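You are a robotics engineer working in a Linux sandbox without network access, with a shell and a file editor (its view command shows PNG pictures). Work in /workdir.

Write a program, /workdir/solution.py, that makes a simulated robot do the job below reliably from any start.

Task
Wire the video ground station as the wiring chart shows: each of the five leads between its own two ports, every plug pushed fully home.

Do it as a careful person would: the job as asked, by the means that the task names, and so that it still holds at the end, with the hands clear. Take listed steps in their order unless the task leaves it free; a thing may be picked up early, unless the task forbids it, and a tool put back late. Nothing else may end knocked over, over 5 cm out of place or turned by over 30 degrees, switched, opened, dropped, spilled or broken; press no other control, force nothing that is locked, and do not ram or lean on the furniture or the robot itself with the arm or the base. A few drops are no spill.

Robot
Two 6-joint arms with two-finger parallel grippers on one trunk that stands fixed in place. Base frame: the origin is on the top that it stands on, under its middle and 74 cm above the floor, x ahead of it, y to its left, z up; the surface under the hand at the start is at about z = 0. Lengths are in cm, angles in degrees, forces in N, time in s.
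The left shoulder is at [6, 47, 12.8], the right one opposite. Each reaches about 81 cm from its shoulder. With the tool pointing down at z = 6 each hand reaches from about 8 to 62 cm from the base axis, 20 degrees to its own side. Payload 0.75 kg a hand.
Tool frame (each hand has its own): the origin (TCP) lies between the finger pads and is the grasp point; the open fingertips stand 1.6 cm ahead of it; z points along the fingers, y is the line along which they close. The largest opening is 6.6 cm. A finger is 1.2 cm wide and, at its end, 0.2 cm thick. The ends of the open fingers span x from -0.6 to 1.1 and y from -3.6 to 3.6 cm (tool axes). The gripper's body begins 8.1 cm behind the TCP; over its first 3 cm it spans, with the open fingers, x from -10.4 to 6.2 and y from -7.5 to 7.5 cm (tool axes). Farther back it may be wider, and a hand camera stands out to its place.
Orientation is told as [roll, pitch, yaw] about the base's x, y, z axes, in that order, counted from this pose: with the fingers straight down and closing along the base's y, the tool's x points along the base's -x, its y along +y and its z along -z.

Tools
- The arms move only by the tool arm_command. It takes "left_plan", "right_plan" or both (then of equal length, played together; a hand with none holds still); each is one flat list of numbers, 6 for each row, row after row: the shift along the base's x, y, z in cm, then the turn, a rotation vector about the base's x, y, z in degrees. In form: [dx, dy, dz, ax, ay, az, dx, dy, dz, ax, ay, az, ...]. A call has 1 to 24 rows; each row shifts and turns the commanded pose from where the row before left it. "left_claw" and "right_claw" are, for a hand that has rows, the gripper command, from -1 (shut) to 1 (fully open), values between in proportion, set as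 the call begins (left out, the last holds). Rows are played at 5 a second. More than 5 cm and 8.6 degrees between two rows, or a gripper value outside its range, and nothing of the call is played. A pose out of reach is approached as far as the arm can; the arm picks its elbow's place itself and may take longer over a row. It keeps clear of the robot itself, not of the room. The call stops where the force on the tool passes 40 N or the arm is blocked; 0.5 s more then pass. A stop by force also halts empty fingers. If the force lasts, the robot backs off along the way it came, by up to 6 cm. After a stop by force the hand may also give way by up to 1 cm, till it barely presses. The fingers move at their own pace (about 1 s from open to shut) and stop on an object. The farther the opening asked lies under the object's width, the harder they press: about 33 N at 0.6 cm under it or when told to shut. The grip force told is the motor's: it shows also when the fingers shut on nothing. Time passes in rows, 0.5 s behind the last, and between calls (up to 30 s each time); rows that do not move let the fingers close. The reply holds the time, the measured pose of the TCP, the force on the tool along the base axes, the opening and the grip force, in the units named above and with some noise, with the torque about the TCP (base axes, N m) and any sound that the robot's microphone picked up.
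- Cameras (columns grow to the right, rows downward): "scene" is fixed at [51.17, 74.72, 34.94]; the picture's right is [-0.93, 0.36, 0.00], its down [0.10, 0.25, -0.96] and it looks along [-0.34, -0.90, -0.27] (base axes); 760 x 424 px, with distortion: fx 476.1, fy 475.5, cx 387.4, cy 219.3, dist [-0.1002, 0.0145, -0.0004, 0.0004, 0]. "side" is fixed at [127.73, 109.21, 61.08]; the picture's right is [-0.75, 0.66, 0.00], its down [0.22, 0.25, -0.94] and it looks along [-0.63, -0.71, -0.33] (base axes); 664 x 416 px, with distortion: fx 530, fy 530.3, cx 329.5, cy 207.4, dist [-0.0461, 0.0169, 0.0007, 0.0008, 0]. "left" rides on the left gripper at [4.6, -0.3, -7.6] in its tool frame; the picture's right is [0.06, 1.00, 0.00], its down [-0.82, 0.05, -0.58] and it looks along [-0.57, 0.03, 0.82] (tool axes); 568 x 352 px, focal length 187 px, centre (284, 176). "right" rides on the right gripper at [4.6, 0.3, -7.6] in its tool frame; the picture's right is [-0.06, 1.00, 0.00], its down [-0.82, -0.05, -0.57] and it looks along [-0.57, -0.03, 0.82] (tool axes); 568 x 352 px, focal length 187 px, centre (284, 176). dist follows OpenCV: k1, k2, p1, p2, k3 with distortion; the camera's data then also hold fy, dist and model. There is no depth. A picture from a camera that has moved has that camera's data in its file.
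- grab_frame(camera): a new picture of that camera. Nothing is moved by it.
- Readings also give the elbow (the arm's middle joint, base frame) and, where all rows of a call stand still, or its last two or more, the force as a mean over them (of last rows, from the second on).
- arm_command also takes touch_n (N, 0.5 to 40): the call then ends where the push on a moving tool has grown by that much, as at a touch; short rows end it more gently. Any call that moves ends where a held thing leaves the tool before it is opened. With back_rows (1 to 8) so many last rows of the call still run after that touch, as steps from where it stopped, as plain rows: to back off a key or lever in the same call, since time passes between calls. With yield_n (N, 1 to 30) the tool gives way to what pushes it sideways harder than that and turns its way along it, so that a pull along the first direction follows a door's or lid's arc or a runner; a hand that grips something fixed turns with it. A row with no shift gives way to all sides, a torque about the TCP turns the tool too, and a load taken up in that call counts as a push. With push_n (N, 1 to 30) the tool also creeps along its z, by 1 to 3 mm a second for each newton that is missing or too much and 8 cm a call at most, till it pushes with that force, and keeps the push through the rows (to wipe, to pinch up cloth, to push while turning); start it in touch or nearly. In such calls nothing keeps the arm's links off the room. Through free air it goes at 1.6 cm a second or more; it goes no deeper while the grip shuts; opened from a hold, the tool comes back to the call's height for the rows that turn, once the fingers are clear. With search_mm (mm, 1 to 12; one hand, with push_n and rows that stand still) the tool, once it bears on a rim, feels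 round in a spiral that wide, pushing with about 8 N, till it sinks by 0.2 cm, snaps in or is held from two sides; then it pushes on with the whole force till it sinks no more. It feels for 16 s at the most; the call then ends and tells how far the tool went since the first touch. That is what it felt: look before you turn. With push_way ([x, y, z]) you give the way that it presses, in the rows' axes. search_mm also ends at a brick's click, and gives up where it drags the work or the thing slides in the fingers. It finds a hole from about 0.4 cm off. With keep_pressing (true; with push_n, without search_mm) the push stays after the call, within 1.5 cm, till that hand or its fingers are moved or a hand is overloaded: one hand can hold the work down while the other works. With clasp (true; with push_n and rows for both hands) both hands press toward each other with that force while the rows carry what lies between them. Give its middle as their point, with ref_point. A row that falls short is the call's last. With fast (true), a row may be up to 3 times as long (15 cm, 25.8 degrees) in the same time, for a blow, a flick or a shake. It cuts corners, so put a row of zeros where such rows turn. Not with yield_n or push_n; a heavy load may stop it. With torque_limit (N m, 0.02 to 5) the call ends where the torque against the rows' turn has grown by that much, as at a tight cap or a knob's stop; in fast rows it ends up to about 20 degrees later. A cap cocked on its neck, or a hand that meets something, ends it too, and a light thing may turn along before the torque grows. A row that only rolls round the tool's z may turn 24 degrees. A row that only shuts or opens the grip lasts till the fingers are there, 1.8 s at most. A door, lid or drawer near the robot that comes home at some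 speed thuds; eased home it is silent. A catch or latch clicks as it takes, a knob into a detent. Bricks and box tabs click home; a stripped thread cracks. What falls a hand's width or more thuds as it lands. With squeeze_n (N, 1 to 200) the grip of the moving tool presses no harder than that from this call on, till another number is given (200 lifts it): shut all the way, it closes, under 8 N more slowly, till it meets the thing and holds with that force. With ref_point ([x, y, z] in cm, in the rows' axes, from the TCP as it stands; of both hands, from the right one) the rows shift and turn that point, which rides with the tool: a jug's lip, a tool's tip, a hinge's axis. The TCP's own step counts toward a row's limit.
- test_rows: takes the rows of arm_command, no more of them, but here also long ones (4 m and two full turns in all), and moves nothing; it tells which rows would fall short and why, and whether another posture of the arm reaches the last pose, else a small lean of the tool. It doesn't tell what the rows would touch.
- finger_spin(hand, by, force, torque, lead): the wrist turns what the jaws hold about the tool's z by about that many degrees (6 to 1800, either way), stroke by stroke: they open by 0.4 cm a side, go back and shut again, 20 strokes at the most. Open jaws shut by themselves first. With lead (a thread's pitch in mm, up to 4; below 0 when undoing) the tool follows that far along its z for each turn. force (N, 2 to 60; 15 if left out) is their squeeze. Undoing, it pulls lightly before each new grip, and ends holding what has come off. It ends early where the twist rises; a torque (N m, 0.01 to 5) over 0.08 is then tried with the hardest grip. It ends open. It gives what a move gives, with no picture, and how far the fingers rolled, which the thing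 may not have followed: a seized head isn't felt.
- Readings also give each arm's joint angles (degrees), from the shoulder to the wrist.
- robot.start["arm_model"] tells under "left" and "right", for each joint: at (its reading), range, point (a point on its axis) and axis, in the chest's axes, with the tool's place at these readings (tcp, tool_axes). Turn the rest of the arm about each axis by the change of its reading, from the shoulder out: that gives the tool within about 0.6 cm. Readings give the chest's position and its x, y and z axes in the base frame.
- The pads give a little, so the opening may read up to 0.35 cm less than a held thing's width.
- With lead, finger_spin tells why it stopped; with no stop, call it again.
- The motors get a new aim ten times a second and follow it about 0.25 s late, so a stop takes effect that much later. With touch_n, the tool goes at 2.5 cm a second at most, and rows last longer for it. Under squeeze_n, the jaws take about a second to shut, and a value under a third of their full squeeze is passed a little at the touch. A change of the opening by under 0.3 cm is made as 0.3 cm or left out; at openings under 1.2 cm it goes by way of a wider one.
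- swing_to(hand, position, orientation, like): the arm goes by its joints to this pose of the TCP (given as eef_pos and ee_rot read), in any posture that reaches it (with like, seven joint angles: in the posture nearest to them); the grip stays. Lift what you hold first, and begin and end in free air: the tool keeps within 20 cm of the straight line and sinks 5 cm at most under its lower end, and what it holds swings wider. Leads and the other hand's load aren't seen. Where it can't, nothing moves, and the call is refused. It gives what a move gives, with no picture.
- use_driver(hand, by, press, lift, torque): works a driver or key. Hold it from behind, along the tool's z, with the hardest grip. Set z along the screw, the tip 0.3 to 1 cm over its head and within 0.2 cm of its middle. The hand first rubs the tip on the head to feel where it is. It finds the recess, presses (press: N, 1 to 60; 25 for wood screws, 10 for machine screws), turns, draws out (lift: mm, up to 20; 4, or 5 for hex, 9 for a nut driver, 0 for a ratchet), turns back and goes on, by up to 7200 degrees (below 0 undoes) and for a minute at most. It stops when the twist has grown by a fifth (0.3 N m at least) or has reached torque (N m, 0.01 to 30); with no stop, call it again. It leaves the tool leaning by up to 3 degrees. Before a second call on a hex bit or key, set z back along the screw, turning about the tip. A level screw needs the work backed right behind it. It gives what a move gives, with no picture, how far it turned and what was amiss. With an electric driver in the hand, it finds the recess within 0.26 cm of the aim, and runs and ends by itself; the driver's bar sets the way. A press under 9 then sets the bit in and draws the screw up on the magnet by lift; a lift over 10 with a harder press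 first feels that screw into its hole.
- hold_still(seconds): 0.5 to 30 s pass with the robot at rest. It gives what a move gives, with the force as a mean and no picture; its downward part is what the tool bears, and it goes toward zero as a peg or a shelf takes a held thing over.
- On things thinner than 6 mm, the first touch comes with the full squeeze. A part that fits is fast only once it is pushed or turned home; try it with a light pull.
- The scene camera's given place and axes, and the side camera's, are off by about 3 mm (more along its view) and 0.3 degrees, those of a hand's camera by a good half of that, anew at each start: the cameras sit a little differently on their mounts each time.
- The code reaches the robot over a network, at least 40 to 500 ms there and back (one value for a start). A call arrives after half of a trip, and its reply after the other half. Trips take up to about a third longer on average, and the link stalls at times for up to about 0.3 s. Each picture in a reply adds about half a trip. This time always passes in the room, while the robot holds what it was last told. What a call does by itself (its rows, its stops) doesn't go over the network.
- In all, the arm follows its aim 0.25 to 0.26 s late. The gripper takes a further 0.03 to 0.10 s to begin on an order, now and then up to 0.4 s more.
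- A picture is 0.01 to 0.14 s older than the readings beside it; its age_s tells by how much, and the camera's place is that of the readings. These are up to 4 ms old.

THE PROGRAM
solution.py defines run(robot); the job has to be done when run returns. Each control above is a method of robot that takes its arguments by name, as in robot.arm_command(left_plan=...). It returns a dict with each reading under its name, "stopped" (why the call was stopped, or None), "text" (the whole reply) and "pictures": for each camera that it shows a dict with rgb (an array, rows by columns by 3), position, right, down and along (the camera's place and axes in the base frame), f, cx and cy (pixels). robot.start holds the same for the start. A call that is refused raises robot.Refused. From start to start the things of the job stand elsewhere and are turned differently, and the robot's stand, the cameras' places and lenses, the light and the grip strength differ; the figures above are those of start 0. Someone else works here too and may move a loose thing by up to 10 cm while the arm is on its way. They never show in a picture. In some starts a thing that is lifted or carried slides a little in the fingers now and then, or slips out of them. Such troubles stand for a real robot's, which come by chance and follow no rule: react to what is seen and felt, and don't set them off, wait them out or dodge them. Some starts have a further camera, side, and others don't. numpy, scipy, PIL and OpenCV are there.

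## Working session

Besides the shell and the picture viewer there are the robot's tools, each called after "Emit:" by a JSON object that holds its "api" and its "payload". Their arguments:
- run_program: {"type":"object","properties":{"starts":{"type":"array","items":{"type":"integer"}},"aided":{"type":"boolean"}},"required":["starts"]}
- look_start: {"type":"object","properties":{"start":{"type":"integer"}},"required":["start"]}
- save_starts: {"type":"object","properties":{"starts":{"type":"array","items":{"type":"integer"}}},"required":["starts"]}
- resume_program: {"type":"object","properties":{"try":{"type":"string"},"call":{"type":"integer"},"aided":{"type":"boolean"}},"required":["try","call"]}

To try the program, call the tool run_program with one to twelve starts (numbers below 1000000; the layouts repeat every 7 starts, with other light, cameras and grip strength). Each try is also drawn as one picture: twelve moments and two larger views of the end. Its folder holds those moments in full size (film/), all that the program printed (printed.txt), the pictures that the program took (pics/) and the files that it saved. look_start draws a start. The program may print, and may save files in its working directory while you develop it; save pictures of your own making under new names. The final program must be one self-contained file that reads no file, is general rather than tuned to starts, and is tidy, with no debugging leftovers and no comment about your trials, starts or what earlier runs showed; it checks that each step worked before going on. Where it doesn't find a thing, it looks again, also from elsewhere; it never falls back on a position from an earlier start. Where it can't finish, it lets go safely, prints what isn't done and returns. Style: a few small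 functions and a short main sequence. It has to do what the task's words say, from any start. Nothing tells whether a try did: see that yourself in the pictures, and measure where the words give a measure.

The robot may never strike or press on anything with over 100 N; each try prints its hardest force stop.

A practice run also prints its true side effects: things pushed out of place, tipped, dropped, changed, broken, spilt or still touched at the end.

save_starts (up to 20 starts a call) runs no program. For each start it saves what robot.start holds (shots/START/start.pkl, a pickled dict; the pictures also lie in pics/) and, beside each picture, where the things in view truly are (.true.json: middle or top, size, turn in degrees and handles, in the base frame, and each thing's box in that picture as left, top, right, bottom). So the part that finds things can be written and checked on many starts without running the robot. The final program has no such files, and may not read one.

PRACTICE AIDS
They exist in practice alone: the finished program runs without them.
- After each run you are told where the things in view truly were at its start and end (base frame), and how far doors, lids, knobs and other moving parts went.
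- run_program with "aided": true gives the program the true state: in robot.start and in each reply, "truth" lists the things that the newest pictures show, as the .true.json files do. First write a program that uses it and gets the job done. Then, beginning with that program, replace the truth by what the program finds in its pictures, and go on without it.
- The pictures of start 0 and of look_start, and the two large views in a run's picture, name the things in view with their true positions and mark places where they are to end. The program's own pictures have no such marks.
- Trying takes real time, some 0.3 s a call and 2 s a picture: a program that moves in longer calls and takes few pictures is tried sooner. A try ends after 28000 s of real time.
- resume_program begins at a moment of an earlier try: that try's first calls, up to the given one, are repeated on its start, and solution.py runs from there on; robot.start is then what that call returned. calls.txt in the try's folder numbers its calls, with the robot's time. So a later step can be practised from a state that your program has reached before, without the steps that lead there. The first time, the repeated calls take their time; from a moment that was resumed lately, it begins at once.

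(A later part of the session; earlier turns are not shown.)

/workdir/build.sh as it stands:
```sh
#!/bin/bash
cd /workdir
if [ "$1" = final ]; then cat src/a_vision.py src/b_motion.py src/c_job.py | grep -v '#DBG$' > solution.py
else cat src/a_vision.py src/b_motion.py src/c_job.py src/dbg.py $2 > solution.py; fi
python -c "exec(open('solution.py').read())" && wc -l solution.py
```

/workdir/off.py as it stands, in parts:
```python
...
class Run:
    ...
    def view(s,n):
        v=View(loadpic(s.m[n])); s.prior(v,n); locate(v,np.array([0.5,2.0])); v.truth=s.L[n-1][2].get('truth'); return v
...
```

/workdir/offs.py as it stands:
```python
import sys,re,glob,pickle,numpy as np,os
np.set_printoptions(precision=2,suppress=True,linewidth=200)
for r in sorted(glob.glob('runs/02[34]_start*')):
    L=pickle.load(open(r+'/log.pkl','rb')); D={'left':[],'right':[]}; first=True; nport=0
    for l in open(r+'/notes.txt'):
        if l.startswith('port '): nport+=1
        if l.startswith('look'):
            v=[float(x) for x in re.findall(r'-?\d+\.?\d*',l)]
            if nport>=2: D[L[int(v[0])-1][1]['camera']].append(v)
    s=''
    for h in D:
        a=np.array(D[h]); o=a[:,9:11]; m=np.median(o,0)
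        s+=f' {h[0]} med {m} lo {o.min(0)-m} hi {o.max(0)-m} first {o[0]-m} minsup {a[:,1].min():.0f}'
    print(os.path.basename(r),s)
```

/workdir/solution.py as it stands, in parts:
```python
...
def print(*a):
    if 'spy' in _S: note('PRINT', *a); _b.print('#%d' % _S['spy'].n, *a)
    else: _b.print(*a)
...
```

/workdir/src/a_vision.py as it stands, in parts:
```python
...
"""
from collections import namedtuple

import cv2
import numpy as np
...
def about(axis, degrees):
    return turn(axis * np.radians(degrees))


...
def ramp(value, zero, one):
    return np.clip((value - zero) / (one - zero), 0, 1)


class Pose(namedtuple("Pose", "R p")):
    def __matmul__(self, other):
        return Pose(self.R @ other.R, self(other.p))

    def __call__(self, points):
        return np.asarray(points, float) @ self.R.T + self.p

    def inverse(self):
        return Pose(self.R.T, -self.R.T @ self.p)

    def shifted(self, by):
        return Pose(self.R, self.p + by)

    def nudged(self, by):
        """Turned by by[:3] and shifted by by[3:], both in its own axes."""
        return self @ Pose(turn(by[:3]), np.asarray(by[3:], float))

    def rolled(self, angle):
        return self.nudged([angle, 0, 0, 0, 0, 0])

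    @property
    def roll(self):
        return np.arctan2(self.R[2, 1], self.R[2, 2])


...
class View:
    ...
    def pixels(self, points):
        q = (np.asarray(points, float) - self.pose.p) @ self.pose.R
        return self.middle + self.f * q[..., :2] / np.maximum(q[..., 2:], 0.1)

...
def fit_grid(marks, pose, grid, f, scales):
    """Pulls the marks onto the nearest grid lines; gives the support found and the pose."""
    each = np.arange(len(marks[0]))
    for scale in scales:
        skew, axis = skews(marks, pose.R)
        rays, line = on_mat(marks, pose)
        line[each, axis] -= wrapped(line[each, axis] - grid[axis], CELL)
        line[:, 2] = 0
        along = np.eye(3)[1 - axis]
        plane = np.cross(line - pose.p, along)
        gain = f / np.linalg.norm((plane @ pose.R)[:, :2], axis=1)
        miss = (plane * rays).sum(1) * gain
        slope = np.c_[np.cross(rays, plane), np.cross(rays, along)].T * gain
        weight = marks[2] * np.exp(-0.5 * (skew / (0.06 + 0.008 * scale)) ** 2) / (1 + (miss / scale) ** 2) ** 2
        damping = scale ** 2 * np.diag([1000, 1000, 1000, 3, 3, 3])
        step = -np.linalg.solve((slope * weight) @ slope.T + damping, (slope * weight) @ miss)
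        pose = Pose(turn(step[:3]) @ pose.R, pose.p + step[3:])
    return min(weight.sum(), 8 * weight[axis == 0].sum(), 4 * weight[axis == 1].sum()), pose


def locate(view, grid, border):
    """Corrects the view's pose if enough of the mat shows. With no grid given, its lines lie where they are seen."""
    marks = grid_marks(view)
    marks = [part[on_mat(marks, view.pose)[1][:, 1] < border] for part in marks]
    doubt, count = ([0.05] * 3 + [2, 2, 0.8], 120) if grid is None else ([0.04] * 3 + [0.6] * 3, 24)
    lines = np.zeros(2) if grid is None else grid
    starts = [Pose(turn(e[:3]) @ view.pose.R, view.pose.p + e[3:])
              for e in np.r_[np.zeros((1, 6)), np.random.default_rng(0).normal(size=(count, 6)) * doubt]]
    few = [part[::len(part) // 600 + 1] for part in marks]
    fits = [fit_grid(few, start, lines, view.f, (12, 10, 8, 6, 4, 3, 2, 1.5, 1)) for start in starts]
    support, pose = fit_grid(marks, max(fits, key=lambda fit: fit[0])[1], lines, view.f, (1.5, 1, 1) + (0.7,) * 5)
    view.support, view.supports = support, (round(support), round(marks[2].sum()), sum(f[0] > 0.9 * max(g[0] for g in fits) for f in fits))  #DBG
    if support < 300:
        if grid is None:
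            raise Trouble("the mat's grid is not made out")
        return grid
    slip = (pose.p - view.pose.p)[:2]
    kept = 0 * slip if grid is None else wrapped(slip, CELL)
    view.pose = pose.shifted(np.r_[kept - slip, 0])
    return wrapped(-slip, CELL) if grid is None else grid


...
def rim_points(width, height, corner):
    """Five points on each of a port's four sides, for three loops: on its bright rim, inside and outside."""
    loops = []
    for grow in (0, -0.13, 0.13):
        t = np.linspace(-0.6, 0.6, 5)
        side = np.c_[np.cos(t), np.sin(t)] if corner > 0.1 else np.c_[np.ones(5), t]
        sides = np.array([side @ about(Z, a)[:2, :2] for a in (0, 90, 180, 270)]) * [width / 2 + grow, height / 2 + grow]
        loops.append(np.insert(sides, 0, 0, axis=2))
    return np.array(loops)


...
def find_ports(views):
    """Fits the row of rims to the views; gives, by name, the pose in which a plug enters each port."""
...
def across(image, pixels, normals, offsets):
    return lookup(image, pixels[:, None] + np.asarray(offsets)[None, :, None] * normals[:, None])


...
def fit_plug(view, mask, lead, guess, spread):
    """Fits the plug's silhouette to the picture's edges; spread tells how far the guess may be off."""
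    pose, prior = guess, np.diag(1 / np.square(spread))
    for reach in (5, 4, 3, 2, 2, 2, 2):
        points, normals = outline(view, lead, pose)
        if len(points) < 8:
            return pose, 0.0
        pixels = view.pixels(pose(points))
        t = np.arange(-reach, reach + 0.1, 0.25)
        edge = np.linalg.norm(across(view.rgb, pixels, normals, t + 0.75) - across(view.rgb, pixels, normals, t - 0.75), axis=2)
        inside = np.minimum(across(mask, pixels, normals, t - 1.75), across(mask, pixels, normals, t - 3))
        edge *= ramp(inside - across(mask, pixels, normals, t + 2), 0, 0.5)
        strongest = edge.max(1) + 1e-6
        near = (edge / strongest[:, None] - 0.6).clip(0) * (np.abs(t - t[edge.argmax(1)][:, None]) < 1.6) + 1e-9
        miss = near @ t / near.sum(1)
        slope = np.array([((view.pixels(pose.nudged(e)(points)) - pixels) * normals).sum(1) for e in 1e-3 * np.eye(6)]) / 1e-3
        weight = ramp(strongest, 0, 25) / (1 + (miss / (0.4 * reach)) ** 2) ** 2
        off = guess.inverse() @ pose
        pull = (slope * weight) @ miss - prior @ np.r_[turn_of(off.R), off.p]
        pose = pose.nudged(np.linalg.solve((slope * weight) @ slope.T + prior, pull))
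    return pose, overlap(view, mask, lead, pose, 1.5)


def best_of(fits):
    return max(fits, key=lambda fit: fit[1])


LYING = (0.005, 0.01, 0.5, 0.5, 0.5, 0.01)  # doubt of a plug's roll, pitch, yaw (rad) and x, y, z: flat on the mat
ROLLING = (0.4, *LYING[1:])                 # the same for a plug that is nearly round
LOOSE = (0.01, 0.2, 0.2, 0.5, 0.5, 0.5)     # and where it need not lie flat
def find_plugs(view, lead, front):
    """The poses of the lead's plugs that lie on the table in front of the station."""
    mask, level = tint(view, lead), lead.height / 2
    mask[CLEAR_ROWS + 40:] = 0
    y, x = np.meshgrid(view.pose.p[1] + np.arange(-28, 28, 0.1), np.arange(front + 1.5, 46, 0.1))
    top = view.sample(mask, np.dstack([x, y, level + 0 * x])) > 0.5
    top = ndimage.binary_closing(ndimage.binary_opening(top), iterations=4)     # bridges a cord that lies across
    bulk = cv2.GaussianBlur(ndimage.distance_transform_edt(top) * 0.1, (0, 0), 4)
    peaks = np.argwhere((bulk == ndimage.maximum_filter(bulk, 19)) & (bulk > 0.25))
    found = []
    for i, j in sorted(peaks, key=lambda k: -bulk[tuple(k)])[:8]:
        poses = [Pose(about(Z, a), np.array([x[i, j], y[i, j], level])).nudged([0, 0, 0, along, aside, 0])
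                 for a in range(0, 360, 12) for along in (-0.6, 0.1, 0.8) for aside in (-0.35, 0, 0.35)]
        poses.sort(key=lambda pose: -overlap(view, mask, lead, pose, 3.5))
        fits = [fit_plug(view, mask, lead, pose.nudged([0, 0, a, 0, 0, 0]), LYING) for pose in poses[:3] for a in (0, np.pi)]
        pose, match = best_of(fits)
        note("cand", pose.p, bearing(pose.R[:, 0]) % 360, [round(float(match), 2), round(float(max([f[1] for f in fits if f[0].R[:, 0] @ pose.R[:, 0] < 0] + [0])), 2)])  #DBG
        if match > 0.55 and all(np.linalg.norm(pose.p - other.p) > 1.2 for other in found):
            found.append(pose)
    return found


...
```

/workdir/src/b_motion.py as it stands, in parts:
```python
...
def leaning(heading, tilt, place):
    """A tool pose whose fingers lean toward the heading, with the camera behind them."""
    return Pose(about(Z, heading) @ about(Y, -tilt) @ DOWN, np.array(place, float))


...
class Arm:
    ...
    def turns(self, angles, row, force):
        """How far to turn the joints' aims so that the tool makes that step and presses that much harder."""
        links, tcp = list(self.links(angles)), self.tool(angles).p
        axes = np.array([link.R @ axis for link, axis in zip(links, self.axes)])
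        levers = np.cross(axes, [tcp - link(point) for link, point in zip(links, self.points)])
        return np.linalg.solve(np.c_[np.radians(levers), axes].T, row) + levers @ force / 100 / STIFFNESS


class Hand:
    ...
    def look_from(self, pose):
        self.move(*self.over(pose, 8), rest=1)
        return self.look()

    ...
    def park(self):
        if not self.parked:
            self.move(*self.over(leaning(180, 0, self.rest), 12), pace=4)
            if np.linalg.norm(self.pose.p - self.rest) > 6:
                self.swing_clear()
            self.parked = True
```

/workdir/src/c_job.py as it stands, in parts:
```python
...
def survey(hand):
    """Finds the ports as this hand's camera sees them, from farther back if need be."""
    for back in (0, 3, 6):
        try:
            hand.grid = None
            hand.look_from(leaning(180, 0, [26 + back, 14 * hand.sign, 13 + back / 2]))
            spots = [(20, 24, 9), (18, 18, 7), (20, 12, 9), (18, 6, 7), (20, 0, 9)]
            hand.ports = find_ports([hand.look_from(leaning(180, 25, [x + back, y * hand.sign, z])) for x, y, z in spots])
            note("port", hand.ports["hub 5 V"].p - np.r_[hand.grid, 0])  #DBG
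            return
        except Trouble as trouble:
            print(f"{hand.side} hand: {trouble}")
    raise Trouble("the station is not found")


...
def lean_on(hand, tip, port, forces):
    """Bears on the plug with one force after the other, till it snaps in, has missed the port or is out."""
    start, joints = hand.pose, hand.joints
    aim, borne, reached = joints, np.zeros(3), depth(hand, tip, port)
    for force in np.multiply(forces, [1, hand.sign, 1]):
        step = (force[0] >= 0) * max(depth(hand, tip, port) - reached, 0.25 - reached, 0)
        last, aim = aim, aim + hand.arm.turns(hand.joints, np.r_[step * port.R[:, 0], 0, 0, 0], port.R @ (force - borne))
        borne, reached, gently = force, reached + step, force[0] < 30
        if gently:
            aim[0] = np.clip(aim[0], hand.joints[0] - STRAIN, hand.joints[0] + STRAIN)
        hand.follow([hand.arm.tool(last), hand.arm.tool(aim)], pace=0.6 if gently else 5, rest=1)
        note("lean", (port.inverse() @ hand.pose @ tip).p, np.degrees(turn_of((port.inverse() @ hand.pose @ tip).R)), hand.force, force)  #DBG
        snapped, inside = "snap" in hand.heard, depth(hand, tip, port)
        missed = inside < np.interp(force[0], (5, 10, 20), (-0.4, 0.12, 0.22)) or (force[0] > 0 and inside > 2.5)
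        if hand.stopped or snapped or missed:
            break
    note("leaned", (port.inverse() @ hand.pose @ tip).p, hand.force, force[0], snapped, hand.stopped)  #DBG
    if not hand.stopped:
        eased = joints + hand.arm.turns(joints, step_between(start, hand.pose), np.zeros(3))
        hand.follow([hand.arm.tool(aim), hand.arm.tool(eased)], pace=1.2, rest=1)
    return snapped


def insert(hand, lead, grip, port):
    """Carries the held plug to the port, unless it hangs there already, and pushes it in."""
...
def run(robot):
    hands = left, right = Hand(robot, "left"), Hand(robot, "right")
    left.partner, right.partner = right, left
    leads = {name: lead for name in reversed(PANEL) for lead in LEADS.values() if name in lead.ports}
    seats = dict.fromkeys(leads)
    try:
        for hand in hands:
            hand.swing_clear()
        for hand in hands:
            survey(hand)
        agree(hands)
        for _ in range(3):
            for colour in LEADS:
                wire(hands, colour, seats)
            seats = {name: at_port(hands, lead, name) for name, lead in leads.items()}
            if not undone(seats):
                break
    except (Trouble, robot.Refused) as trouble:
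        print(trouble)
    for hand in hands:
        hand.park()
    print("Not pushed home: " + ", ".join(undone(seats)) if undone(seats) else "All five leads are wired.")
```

```bash
cd /workdir && python offs2.py 2>/dev/null; sed -i 's/02\[34\]_start/025_start/' offs.py && python offs.py | cut -c1-200; ./build.sh final; awk 'length>120{print FILENAME": "FNR": "length}' solution.py; grep -n "note\|_desc\|_true\|DBG\|support" solution.py; python - <<'E'
import ast,re,collections
s=open('/workdir/solution.py').read()
names=collections.Counter(re.findall(r'[A-Za-z_]\w*',s))
t=ast.parse(s)
for n in ast.walk(t):
    if isinstance(n,(ast.FunctionDef,ast.ClassDef)) and names[n.name]<2: print('unused',n.name)
    if isinstance(n,ast.Name) and isinstance(n.ctx,ast.Store) and names[n.id]<2: print('unused var',n.id)
    if isinstance(n,ast.FunctionDef) and n.end_lineno-n.lineno>20: print(n.name,n.end_lineno-n.lineno)
E
```

```text
025_start16  l med [ 0.18 -0.07] lo [-0.11 -0.11] hi [0.08 0.07] first [0.02 0.04] minsup 613 r med [0.03 0.39] lo [-0.17 -0.24] hi [0.36 0.06] first [-0.11 -0.05] minsup 780
025_start19  l med [0.41 0.17] lo [-0.16 -0.17] hi [0.19 0.13] first [-0.01 -0.13] minsup 540 r med [-0.19  1.4 ] lo [-0.2  -0.27] hi [0.54 0.12] first [-0.19 -0.18] minsup 646
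025_start22  l med [-0.04  0.37] lo [-0.23 -0.41] hi [0.26 0.34] first [-0.06 -0.22] minsup 636 r med [0.11 0.82] lo [-0.23 -0.49] hi [0.34 0.26] first [ 0.16 -0.49] minsup 680
025_start23  l med [ 0.22 -0.09] lo [-0.08 -0.08] hi [0.08 0.07] first [0.01 0.01] minsup 615 r med [-0.08  0.42] lo [-0.13 -0.16] hi [0.32 0.07] first [-0.1  -0.01] minsup 775
025_start26  l med [0.43 0.04] lo [-0.15 -0.11] hi [0.15 0.12] first [-0.04 -0.11] minsup 543 r med [-0.35  1.49] lo [-0.24 -0.21] hi [0.67 0.17] first [-0.17 -0.14] minsup 514
025_start27  l med [-0.53 -0.23] lo [-0.09 -0.06] hi [0.13 0.15] first [-0.09 -0.06] minsup 763 r med [ 0.51 -0.73] lo [-0.51 -0.14] hi [0.22 0.24] first [0.1  0.22] minsup 728
025_start28  l med [-0.52 -1.1 ] lo [-0.21 -0.18] hi [0.38 0.39] first [-0.16  0.  ] minsup 809 r med [ 0.66 -1.04] lo [-1.59 -0.66] hi [0.73 0.76] first [0.17 0.52] minsup 794
025_start29  l med [-0.12  0.4 ] lo [-0.26 -0.45] hi [0.19 0.3 ] first [-0.08 -0.33] minsup 453 r med [0.06 0.81] lo [-0.24 -0.48] hi [0.34 0.22] first [ 0.19 -0.48] minsup 532
025_start30  l med [0.31 0.03] lo [-0.07 -0.08] hi [0.05 0.07] first [0.   0.01] minsup 655 r med [-0.16  0.35] lo [-0.14 -0.11] hi [0.22 0.07] first [-0.12 -0.02] minsup 669
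025_start31  l med [0.08 0.43] lo [-0.23 -0.32] hi [0.25 0.26] first [0.17 0.18] minsup 724 r med [-0.57 -0.1 ] lo [-0.11 -0.15] hi [0.12 0.18] first [ 0.09 -0.08] minsup 724
025_start32  l med [0.12 0.56] lo [-0.58 -0.29] hi [0.33 0.23] first [-0.12 -0.19] minsup 568 r med [-0.09  0.29] lo [-0.17 -0.07] hi [0.09 0.1 ] first [ 0.02 -0.07] minsup 533
025_start33  l med [ 0.66 -0.05] lo [-0.18 -0.16] hi [0.17 0.13] first [-0.05 -0.14] minsup 602 r med [-0.58  1.5 ] lo [-0.17 -0.25] hi [0.65 0.19] first [-0.16 -0.12] minsup 631
912 solution.py
solution.py: 235: 121
solution.py: 354: 128
solution.py: 360: 126
solution.py: 391: 125
solution.py: 611: 122
solution.py: 788: 121
187:    """Pulls the marks onto the nearest grid lines; gives the support found and the pose."""
216:    support, pose = fit_grid(marks, max(fits, key=lambda fit: fit[0])[1], lines, view.f, (1.5, 1, 1) + (0.7,) * 5)
217:    if support < 300:
grid_marks 26
pick 23
run 21
unused __matmul__
unused __call__
```

```bash
cd /workdir && python - <<'E'
def sub(path, old, new):
    s = open(path).read(); assert s.count(old) == 1, (path, old, s.count(old)); open(path, 'w').write(s.replace(old, new))
A, B, C = 'src/a_vision.py', 'src/b_motion.py', 'src/c_job.py'
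sub(A, '''        sides = np.array([side @ about(Z, a)[:2, :2] for a in (0, 90, 180, 270)]) * [width / 2 + grow, height / 2 + grow]
        loops.append(np.insert(sides, 0, 0, axis=2))
''', '''        sides = np.array([side @ about(Z, a)[:2, :2] for a in (0, 90, 180, 270)])
        loops.append(np.insert(sides * [width / 2 + grow, height / 2 + grow], 0, 0, axis=2))
''')
sub(A, '''        edge = np.linalg.norm(across(view.rgb, pixels, normals, t + 0.75) - across(view.rgb, pixels, normals, t - 0.75), axis=2)
''', '''        change = across(view.rgb, pixels, normals, t + 0.75) - across(view.rgb, pixels, normals, t - 0.75)
''')
sub(A, '''        edge *= ramp(inside''', '''        edge = np.linalg.norm(change, axis=2) * ramp(inside''')
sub(A, '''        slope = np.array([((view.pixels(pose.nudged(e)(points)) - pixels) * normals).sum(1) for e in 1e-3 * np.eye(6)]) / 1e-3
''', '''        moved = np.array([view.pixels(pose.nudged(e)(points)) for e in 1e-3 * np.eye(6)])
        slope = ((moved - pixels) * normals).sum(2) / 1e-3
''')
sub(A, '''        fits = [fit_plug(view, mask, lead, pose.nudged([0, 0, a, 0, 0, 0]), LYING) for pose in poses[:3] for a in (0, np.pi)]
''', '''        fits = [fit_plug(view, mask, lead, pose.nudged([0, 0, a, 0, 0, 0]), LYING)
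                for pose in poses[:3] for a in (0, np.pi)]
''')
sub(A, "fit_grid(marks, max(fits, key=lambda fit: fit[0])[1], lines", "fit_grid(marks, best_of(fits)[0], lines")
sub(A, "    support, pose = fit_grid(", "    pose, support = fit_grid(")
sub(A, "    return min(weight.sum(), 8 * weight[axis == 0].sum(), 4 * weight[axis == 1].sum()), pose\n", "    return pose, min(weight.sum(), 8 * weight[axis == 0].sum(), 4 * weight[axis == 1].sum())\n")
sub(A, "gives the support found and the pose.", "gives the pose and the support found for it.")
sub(A, ", sum(f[0] > 0.9 * max(g[0] for g in fits) for f in fits))  #DBG", ")  #DBG")
sub(A, '''def best_of(fits):
    return max(fits, key=lambda fit: fit[1])


LYING''', 'LYING')
sub(A, '''class Pose(namedtuple''', '''def best_of(fits):
    """Of pairs of a pose and its score, the one that scores highest."""
    return max(fits, key=lambda fit: fit[1])


class Pose(namedtuple''')
sub(C, '''            hand.ports = find_ports([hand.look_from(leaning(180, 25, [x + back, y * hand.sign, z])) for x, y, z in spots])
''', '''            views = [hand.look_from(leaning(180, 25, [x + back, y * hand.sign, z])) for x, y, z in spots]
            hand.ports = find_ports(views)
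''')
sub(C, '''        last, aim = aim, aim + hand.arm.turns(hand.joints, np.r_[step * port.R[:, 0], 0, 0, 0], port.R @ (force - borne))
''', '''        row = np.r_[step * port.R[:, 0], 0, 0, 0]
        last, aim = aim, aim + hand.arm.turns(hand.joints, row, port.R @ (force - borne))
''')
sub(C, '''    for hand in hands:
        hand.park()
    print(''', '''    for hand in hands:
        with suppress(robot.Refused):
            hand.park()
    print(''')
sub(A, "from collections import namedtuple\n", "from collections import namedtuple\nfrom contextlib import suppress\n")
E
./build.sh final; awk 'length>120{print FILENAME": "FNR": "length}' solution.py; python refb.py | cut -c1-120 | sed -n '1p;5,7p'; sed -n '/^# -* finding things/,$p' solution.py
```

```text
919 solution.py
fail []
red (0,) 43 mean [-0.02 -0.08  0.04  0.15 -0.33] sd [0.16 0.13 0.05 0.35 0.93] max [0.35 0.28 0.15 0.99 2.97]
red (1, 2) 86 mean [-0.   -0.07  0.04  0.06 -0.28] sd [0.16 0.13 0.05 0.41 0.99] max [0.37 0.31 0.27 1.19 3.29]
red (3,) 41 mean [-0.   -0.08  0.03 -0.04 -0.08] sd [0.19 0.14 0.05 0.5  0.63] max [0.39 0.31 0.08 1.1  1.62]
# ---------------------------------------------------------------- finding things

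Seat = namedtuple("Seat", "plug home")      # a plug that is seen in a port, and whether it is fully in


def survey(hand):
    """Finds the ports as this hand's camera sees them, from farther back if need be."""
    for back in (0, 3, 6):
        try:
            hand.grid = None
            hand.look_from(leaning(180, 0, [26 + back, 14 * hand.sign, 13 + back / 2]))
            spots = [(20, 24, 9), (18, 18, 7), (20, 12, 9), (18, 6, 7), (20, 0, 9)]
            views = [hand.look_from(leaning(180, 25, [x + back, y * hand.sign, z])) for x, y, z in spots]
            hand.ports = find_ports(views)
            return
        except Trouble as trouble:
            print(f"{hand.side} hand: {trouble}")
    raise Trouble("the station is not found")


def agree(hands):
    """Shifts the hands' frames to their mean, so that a place means the same to both."""
    middles = [hand.ports["hub 12 V"].p * [1, 1, 0] for hand in hands]
    for hand, middle in zip(hands, middles):
        shift = np.mean(middles, axis=0) - middle
        hand.grid = hand.grid + shift[:2]
        hand.offset = hand.usual = hand.offset + shift
        hand.ports = {name: port.shifted(shift) for name, port in hand.ports.items()}


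def hand_for(hands, y):
    """The hand on that side; in the middle, the one that is at work."""
    return max(hands, key=lambda hand: hand.sign * y - 6 * hand.parked)


def search(hands, lead, around, count):
    """Looks over the table, from around that y outward, till so many loose plugs of the lead are seen."""
    spots = [(x, y) for x in (9, 17, 24) for y in (-38, -26, -14, 0, 14, 26, 38) if x < 24 or y]
    found = []
    for done, (x, y) in enumerate(sorted(spots, key=lambda spot: spot[0] + abs(spot[1] - around))):
        hand = hand_for(hands, y)
        if hand.opening < 4:
            hand.grip(WIDEST)
        view = hand.look_from(leaning(180, 15, [hand.front + x, y, 12]))
        for plug in find_plugs(view, lead, hand.front):
            if all(np.linalg.norm(plug.p - other.p) > 2.5 for other in found):
                found.append(plug)
        if len(found) >= (count if done < 4 else 1):
            break
    return found[:count]


def close_look(hand, lead, near):
    """The pose of the plug that lies about there, seen from close above."""
    heading = 180 + np.clip(wrapped(bearing(near.R[:, 0]) - 180), -15, 15)
    x = max(near.p[0], hand.front + 4)
    y = hand.sign * max(hand.sign * near.p[1], 0.55 * (x - 28))     # where the arm is not stretched
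    view = hand.look_from(leaning(heading, 20, [x, y, 7]))
    plugs = [plug for plug in find_plugs(view, lead, hand.front) if np.linalg.norm(plug.p - near.p) < 3.5]
    if not plugs:
        raise Trouble("the plug is not where it was seen")
    return refit(view, lead, min(plugs, key=lambda plug: np.linalg.norm(plug.p - near.p)))


def at_port(hands, lead, name):
    """How the lead's plug sits in that port, or None if none shows there from two places."""
    hand = hand_for(hands, 2 * hands[0].ports[name].p[1])
    home = hand.ports[name] @ ahead(-BODY / 2)
    for above in ([1.5, 0, 4.5], [3, hand.sign, 6]):
        view = hand.look_from(leaning(180, 25, home.p + above))
        mask = tint(view, lead)
        fits = [fit_plug(view, mask, lead, home @ ahead(-out), (0.01, 0.03, 0.03, 0.5, 0.1, 0.04)) for out in (0, 0.6)]
        plug, match = best_of(fits)
        if match > 0.35:
            return Seat(plug, (home.inverse() @ plug).p[0] > -0.2)
    return None


# ---------------------------------------------------------------- handling a plug

Grip = namedtuple("Grip", "plug fitted")    # in the tool's frame: the plug as taken, and its outline's free fit
Hold = namedtuple("Hold", "swerve tilt")    # the hand's turn from the plug's heading, and its lean
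HOLDS = [Hold(swerve, 30) for swerve in (0, 15, -15)]       # these serve for plugging in
MAKESHIFTS = [Hold(30, 30), Hold(-30, 30)] + [              # and these for laying it elsewhere
    Hold(swerve, tilt) for tilt in (5, 45, -25) for swerve in (0, 180, 30, -30, 150, 210)]


def straddling(lead, plug, hold):
    """The tool pose with the fingertips beside the plug, down to its underside."""
    tips = plug([0.1, 0, 0]) + (0.6 * np.sin(np.radians(abs(hold.tilt))) - lead.height / 2) * Z
    return leaning(bearing(plug.R[:, 0]) + hold.swerve, hold.tilt, tips) @ Pose(np.eye(3), -FINGERTIPS)


def choose_hold(hands, lead, plug, name):
    """The hand and hold to take the plug with, and whether they also bring it into the port."""
    y = hands[0].ports[name].p[1]
    near, far = sorted(hands, key=lambda hand: -hand.sign * (4 * y + plug.p[1]))
    holds = HOLDS if plug.R[0, 0] < 0.2 else []
    choices = [(hand, hold, hand.sign * y > -4.5 and hold in HOLDS)
               for hand in (near, far) for hold in holds + MAKESHIFTS]
    for hand, hold, direct in sorted(choices, key=lambda choice: not choice[2]):
        pose = straddling(lead, plug, hold)
        twist = hand.wrist(heading_of(pose)) - hand.wrist(180 if hold.swerve < 90 else 0)   # what the cord would get
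        if abs(twist) < 185 and hand.clears(pose) and hand.reaches(pose):
            return hand, hold, direct
    raise Trouble("the plug lies out of reach")


def way_out(hand, plug):
    """How far a plug on the mat lies under the room that plugs in the ports take up."""
    return max(hand.front + 6.5 - plug.p[0], 0) if plug.p[2] < 2 else 0


def pick(hand, lead, plug, hold):
    """Takes the plug and measures how it sits in the fingers."""
    hand.grip(lead.width + 1.1 + 0.03 * abs(wrapped(hold.swerve, 180)))
    above = straddling(lead, plug, hold).shifted([min(way_out(hand, plug), 3), 0, 3.5])
    plug = refit(hand.look_from(above), lead, plug)
    hand.move(straddling(lead, plug, hold).shifted(1.7 * Z), rest=1)
    plug = refit(hand.look(), lead, plug)
    goal = straddling(lead, plug, hold)
    hand.lower(goal.shifted(-0.3 * Z))
    if hand.pose.p[2] > goal.p[2] + 0.3:    # a finger stands on something that lies beside the plug
        hand.grip(lead.width + 0.3)
        hand.lower(goal.shifted(-0.3 * Z))
    hand.grip(0)
    if not -0.3 < hand.opening - lead.width < 0.1:
        raise Trouble("the fingers did not close on the plug alone")
    view = hand.look()
    aside = (plug.inverse() @ hand.pose)(FINGERTIPS)[1]
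    aligned = about(Z, wrapped(heading_of(hand.pose) - bearing(plug.R[:, 0]), 180)) @ plug.R
    plug = refit(view, lead, Pose(aligned, plug(aside * Y)), gripped=True)
    fitted = fit_plug(view, tint(view, lead), lead, plug, LOOSE)[0]
    grip = Grip(hand.pose.inverse() @ plug, hand.pose.inverse() @ fitted)
    if way_out(hand, plug):
        hand.move(hand.pose.shifted([way_out(hand, plug), 0, 1]), pace=1)
    return grip


def holds_plug(hand, lead):
    return hand.opening > lead.width - 0.5


def find_tip(hand, lead, grip):
    """The pose of the plug's tip in the tool's frame: as it was taken, unless it is seen to have slid."""
    view = hand.look()
    if not holds_plug(hand, lead):
        raise Trouble("the plug slipped out")
    mask, length = tint(view, lead), ahead(BODY / 2 + lead.pin)
    slides = ((0, 0), (0.2, 0), (-0.2, 0), (0, 0.4), (0, -0.4))
    fits = [fit_plug(view, mask, lead, (hand.pose @ grip.fitted).nudged([0, a, 0, x, 0, 0]), LOOSE) for a, x in slides]
    fitted, match = max(fits, key=lambda fit: fit[1] + 0.05 * (fit is fits[0]))
    taken = grip.plug @ length
    tip = hand.pose.inverse() @ fitted @ grip.fitted.inverse() @ taken
    slid = taken.inverse() @ tip
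    if match < 0.35 or np.linalg.norm(turn_of(slid.R)) > 0.16 or np.linalg.norm(slid.p) > 0.6:
        raise Trouble("the plug has shifted in the fingers")
    return tip if np.linalg.norm(slid.p) > 0.13 or np.linalg.norm(turn_of(slid.R)) > 0.05 else taken


def line_up(hand, tip, port):
    """Brings the tip before the port, always by the same slanting stroke, so that the joints' friction repeats."""
    goal = port @ ahead(-0.5) @ tip.inverse()
    if not hand.clears(goal.shifted(-1.5 * X)):
        raise Trouble("the plug has shifted in the fingers")
    for _ in range(6):
        miss = hand.pose(tip.p) - goal(tip.p)
        if np.abs(miss) @ [0.2, 1, 1] < 0.12:
            return
        end = goal.shifted(0.3 * miss.clip(-0.2, 0.2))
        hand.move(end.shifted([1.3, -hand.sign, -0.9]), end, pace=0.5, rest=1)


def depth(hand, tip, port):
    return port.inverse()(hand.pose(tip.p))[0]


# Forces in N: into the port, away from the arm's shoulder, upward. The small parts offset the arm's drift under load.
RISING = [(push, 0.2 * push, -0.3 * push) for push in (0, 5, 10, 14, 17, 20)]
ROCKING = [(21, aside, up) for up in (-6, -11, -2) for aside in (18, 4)]
SHOVE = [(35, 7, -10)]
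PULLING = [(-pull, 0, 0) for pull in (3, 6, 9, 12, 15)]


def lean_on(hand, tip, port, forces):
    """Bears on the plug with one force after the other, till it snaps in, has missed the port or is out."""
    start, joints = hand.pose, hand.joints
    aim, borne, reached = joints, np.zeros(3), depth(hand, tip, port)
    for force in np.multiply(forces, [1, hand.sign, 1]):
        step = (force[0] >= 0) * max(depth(hand, tip, port) - reached, 0.25 - reached, 0)
        row = np.r_[step * port.R[:, 0], 0, 0, 0]
        last, aim = aim, aim + hand.arm.turns(hand.joints, row, port.R @ (force - borne))
        borne, reached, gently = force, reached + step, force[0] < 30
        if gently:
            aim[0] = np.clip(aim[0], hand.joints[0] - STRAIN, hand.joints[0] + STRAIN)
        hand.follow([hand.arm.tool(last), hand.arm.tool(aim)], pace=0.6 if gently else 5, rest=1)
        snapped, inside = "snap" in hand.heard, depth(hand, tip, port)
        missed = inside < np.interp(force[0], (5, 10, 20), (-0.4, 0.12, 0.22)) or (force[0] > 0 and inside > 2.5)
        if hand.stopped or snapped or missed:
            break
    if not hand.stopped:
        eased = joints + hand.arm.turns(joints, step_between(start, hand.pose), np.zeros(3))
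        hand.follow([hand.arm.tool(aim), hand.arm.tool(eased)], pace=1.2, rest=1)
    return snapped


def insert(hand, lead, grip, port):
    """Carries the held plug to the port, unless it hangs there already, and pushes it in."""
    if np.linalg.norm(hand.pose(grip.plug(BODY / 2 * X)) - port.p) > 1.2:
        hand.move(*hand.over(port @ ahead(-3 - lead.pin - BODY / 2) @ grip.plug.inverse(), 7.5), pace=1.5, rest=1)
        if hand.stopped:
            raise Trouble("the plug did not get to the port")
    for higher in (0, 0, 0.1, -0.1):
        aim = port.shifted(higher * Z)
        for _ in range(2):
            tip = find_tip(hand, lead, grip)
            if depth(hand, tip, port) < 0.1:
                line_up(hand, tip, aim)
        if lean_on(hand, tip, aim, RISING + ROCKING + SHOVE):
            return
        lean_on(hand, tip, aim, PULLING)
        inside = depth(hand, tip, port)
        if inside > 0.5:    # it is fast: let go and look
            return
        if inside > -0.2:
            hand.move(hand.pose.shifted((inside + 0.9) * X), pace=0.4)
    raise Trouble("the plug does not go in")


def set_down(hand, lead, grip, y):
    """Lays the held plug on the mat, pointing at the station."""
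    pose = Pose(about(Z, 180), np.array([hand.front + 9, y, lead.height / 2])) @ grip.plug.inverse()
    hand.move(hand.pose.shifted([1.5, 0, 0.5]))
    hand.move(*hand.over(pose.shifted(2.5 * Z), 7), pace=1.5)
    hand.lower(pose)


def connect(hands, lead, plug, name):
    """Takes the plug and pushes it into that port, or else lays it down where it is easier to take."""
    if plug.p[2] < 2:
        plug = close_look(hand_for(hands, plug.p[1] + hands[0].ports[name].p[1]), lead, plug)
    hand, hold, direct = choose_hold(hands, lead, plug, name)
    port, grip = hand.ports[name], None
    try:
        grip = pick(hand, lead, plug, hold)
        if not direct:
            raise Trouble("the plug needs another hold")
        insert(hand, lead, grip, port)
    except Trouble:
        if grip and holds_plug(hand, lead):
            set_down(hand, lead, grip, hand.sign * np.clip(hand.sign * port.p[1], -2, 25))
        raise
    finally:
        hand.grip(lead.width + 1.1)
        hand.move(hand.pose.shifted(-4.5 * hand.pose.R[:, 2]), pace=1)


# ---------------------------------------------------------------- the job

def pair_up(plugs, ys, failures):
    """The loose plug and the free port to do next: left to left, right to right, and away from the other plug."""
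    if len(plugs) == 1:
        return plugs[0], min(ys, key=lambda name: abs(ys[name] - plugs[0].p[1]))
    plugs, names = sorted(plugs, key=lambda plug: plug.p[1]), sorted(ys, key=ys.get)
    first = max((0, 1), key=lambda k: abs(ys[names[k]] - plugs[1 - k].p[1]))
    first = (first + failures // 2) % 2
    return plugs[first], names[first]


def wire(hands, colour, seats):
    """Plugs the lead into both of its ports; seats holds what was last seen at each port."""
    lead = LEADS[colour]
    around = 1.3 * np.mean([hands[0].ports[name].p[1] for name in lead.ports])
    for failures in range(8):
        short = [name for name in lead.ports if seats[name] and not seats[name].home]
        free = {name: hands[0].ports[name].p[1] for name in lead.ports if not seats[name]}
        if short:
            plug, name = seats[short[0]].plug, short[0]
        elif free and (plugs := search(hands, lead, around, len(free))):
            plug, name = pair_up(plugs, free, failures)
            around = np.mean([plug.p[1] for plug in plugs])
        else:
            return
        try:
            connect(hands, lead, plug, name)
        except Trouble as trouble:
            print(f"{colour} lead, {name}: {trouble}")
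        seats[name] = at_port(hands, lead, name)


def undone(seats):
    return [name for name, seat in seats.items() if not (seat and seat.home)]


def run(robot):
    hands = left, right = Hand(robot, "left"), Hand(robot, "right")
    left.partner, right.partner = right, left
    leads = {name: lead for name in reversed(PANEL) for lead in LEADS.values() if name in lead.ports}
    seats = dict.fromkeys(leads)
    try:
        for hand in hands:
            hand.swing_clear()
        for hand in hands:
            survey(hand)
        agree(hands)
        for _ in range(3):
            for colour in LEADS:
                wire(hands, colour, seats)
            seats = {name: at_port(hands, lead, name) for name, lead in leads.items()}
            if not undone(seats):
                break
    except (Trouble, robot.Refused) as trouble:
        print(trouble)
    for hand in hands:
        with suppress(robot.Refused):
            hand.park()
    print("Not pushed home: " + ", ".join(undone(seats)) if undone(seats) else "All five leads are wired.")
```

```bash
cd /workdir && sed -i 's/\bfailures\b/attempt/g' src/c_job.py && grep -n "attempt" src/c_job.py && ./build.sh final && md5sum solution.py && cp solution.py old/final_a.py
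```

```text
271:def pair_up(plugs, ys, attempt):
277:    first = (first + attempt // 2) % 2
285:    for attempt in range(8):
291:            plug, name = pair_up(plugs, free, attempt)
919 solution.py
54db4ec3742ecc05cbbedb6f1d667ab4  solution.py
```

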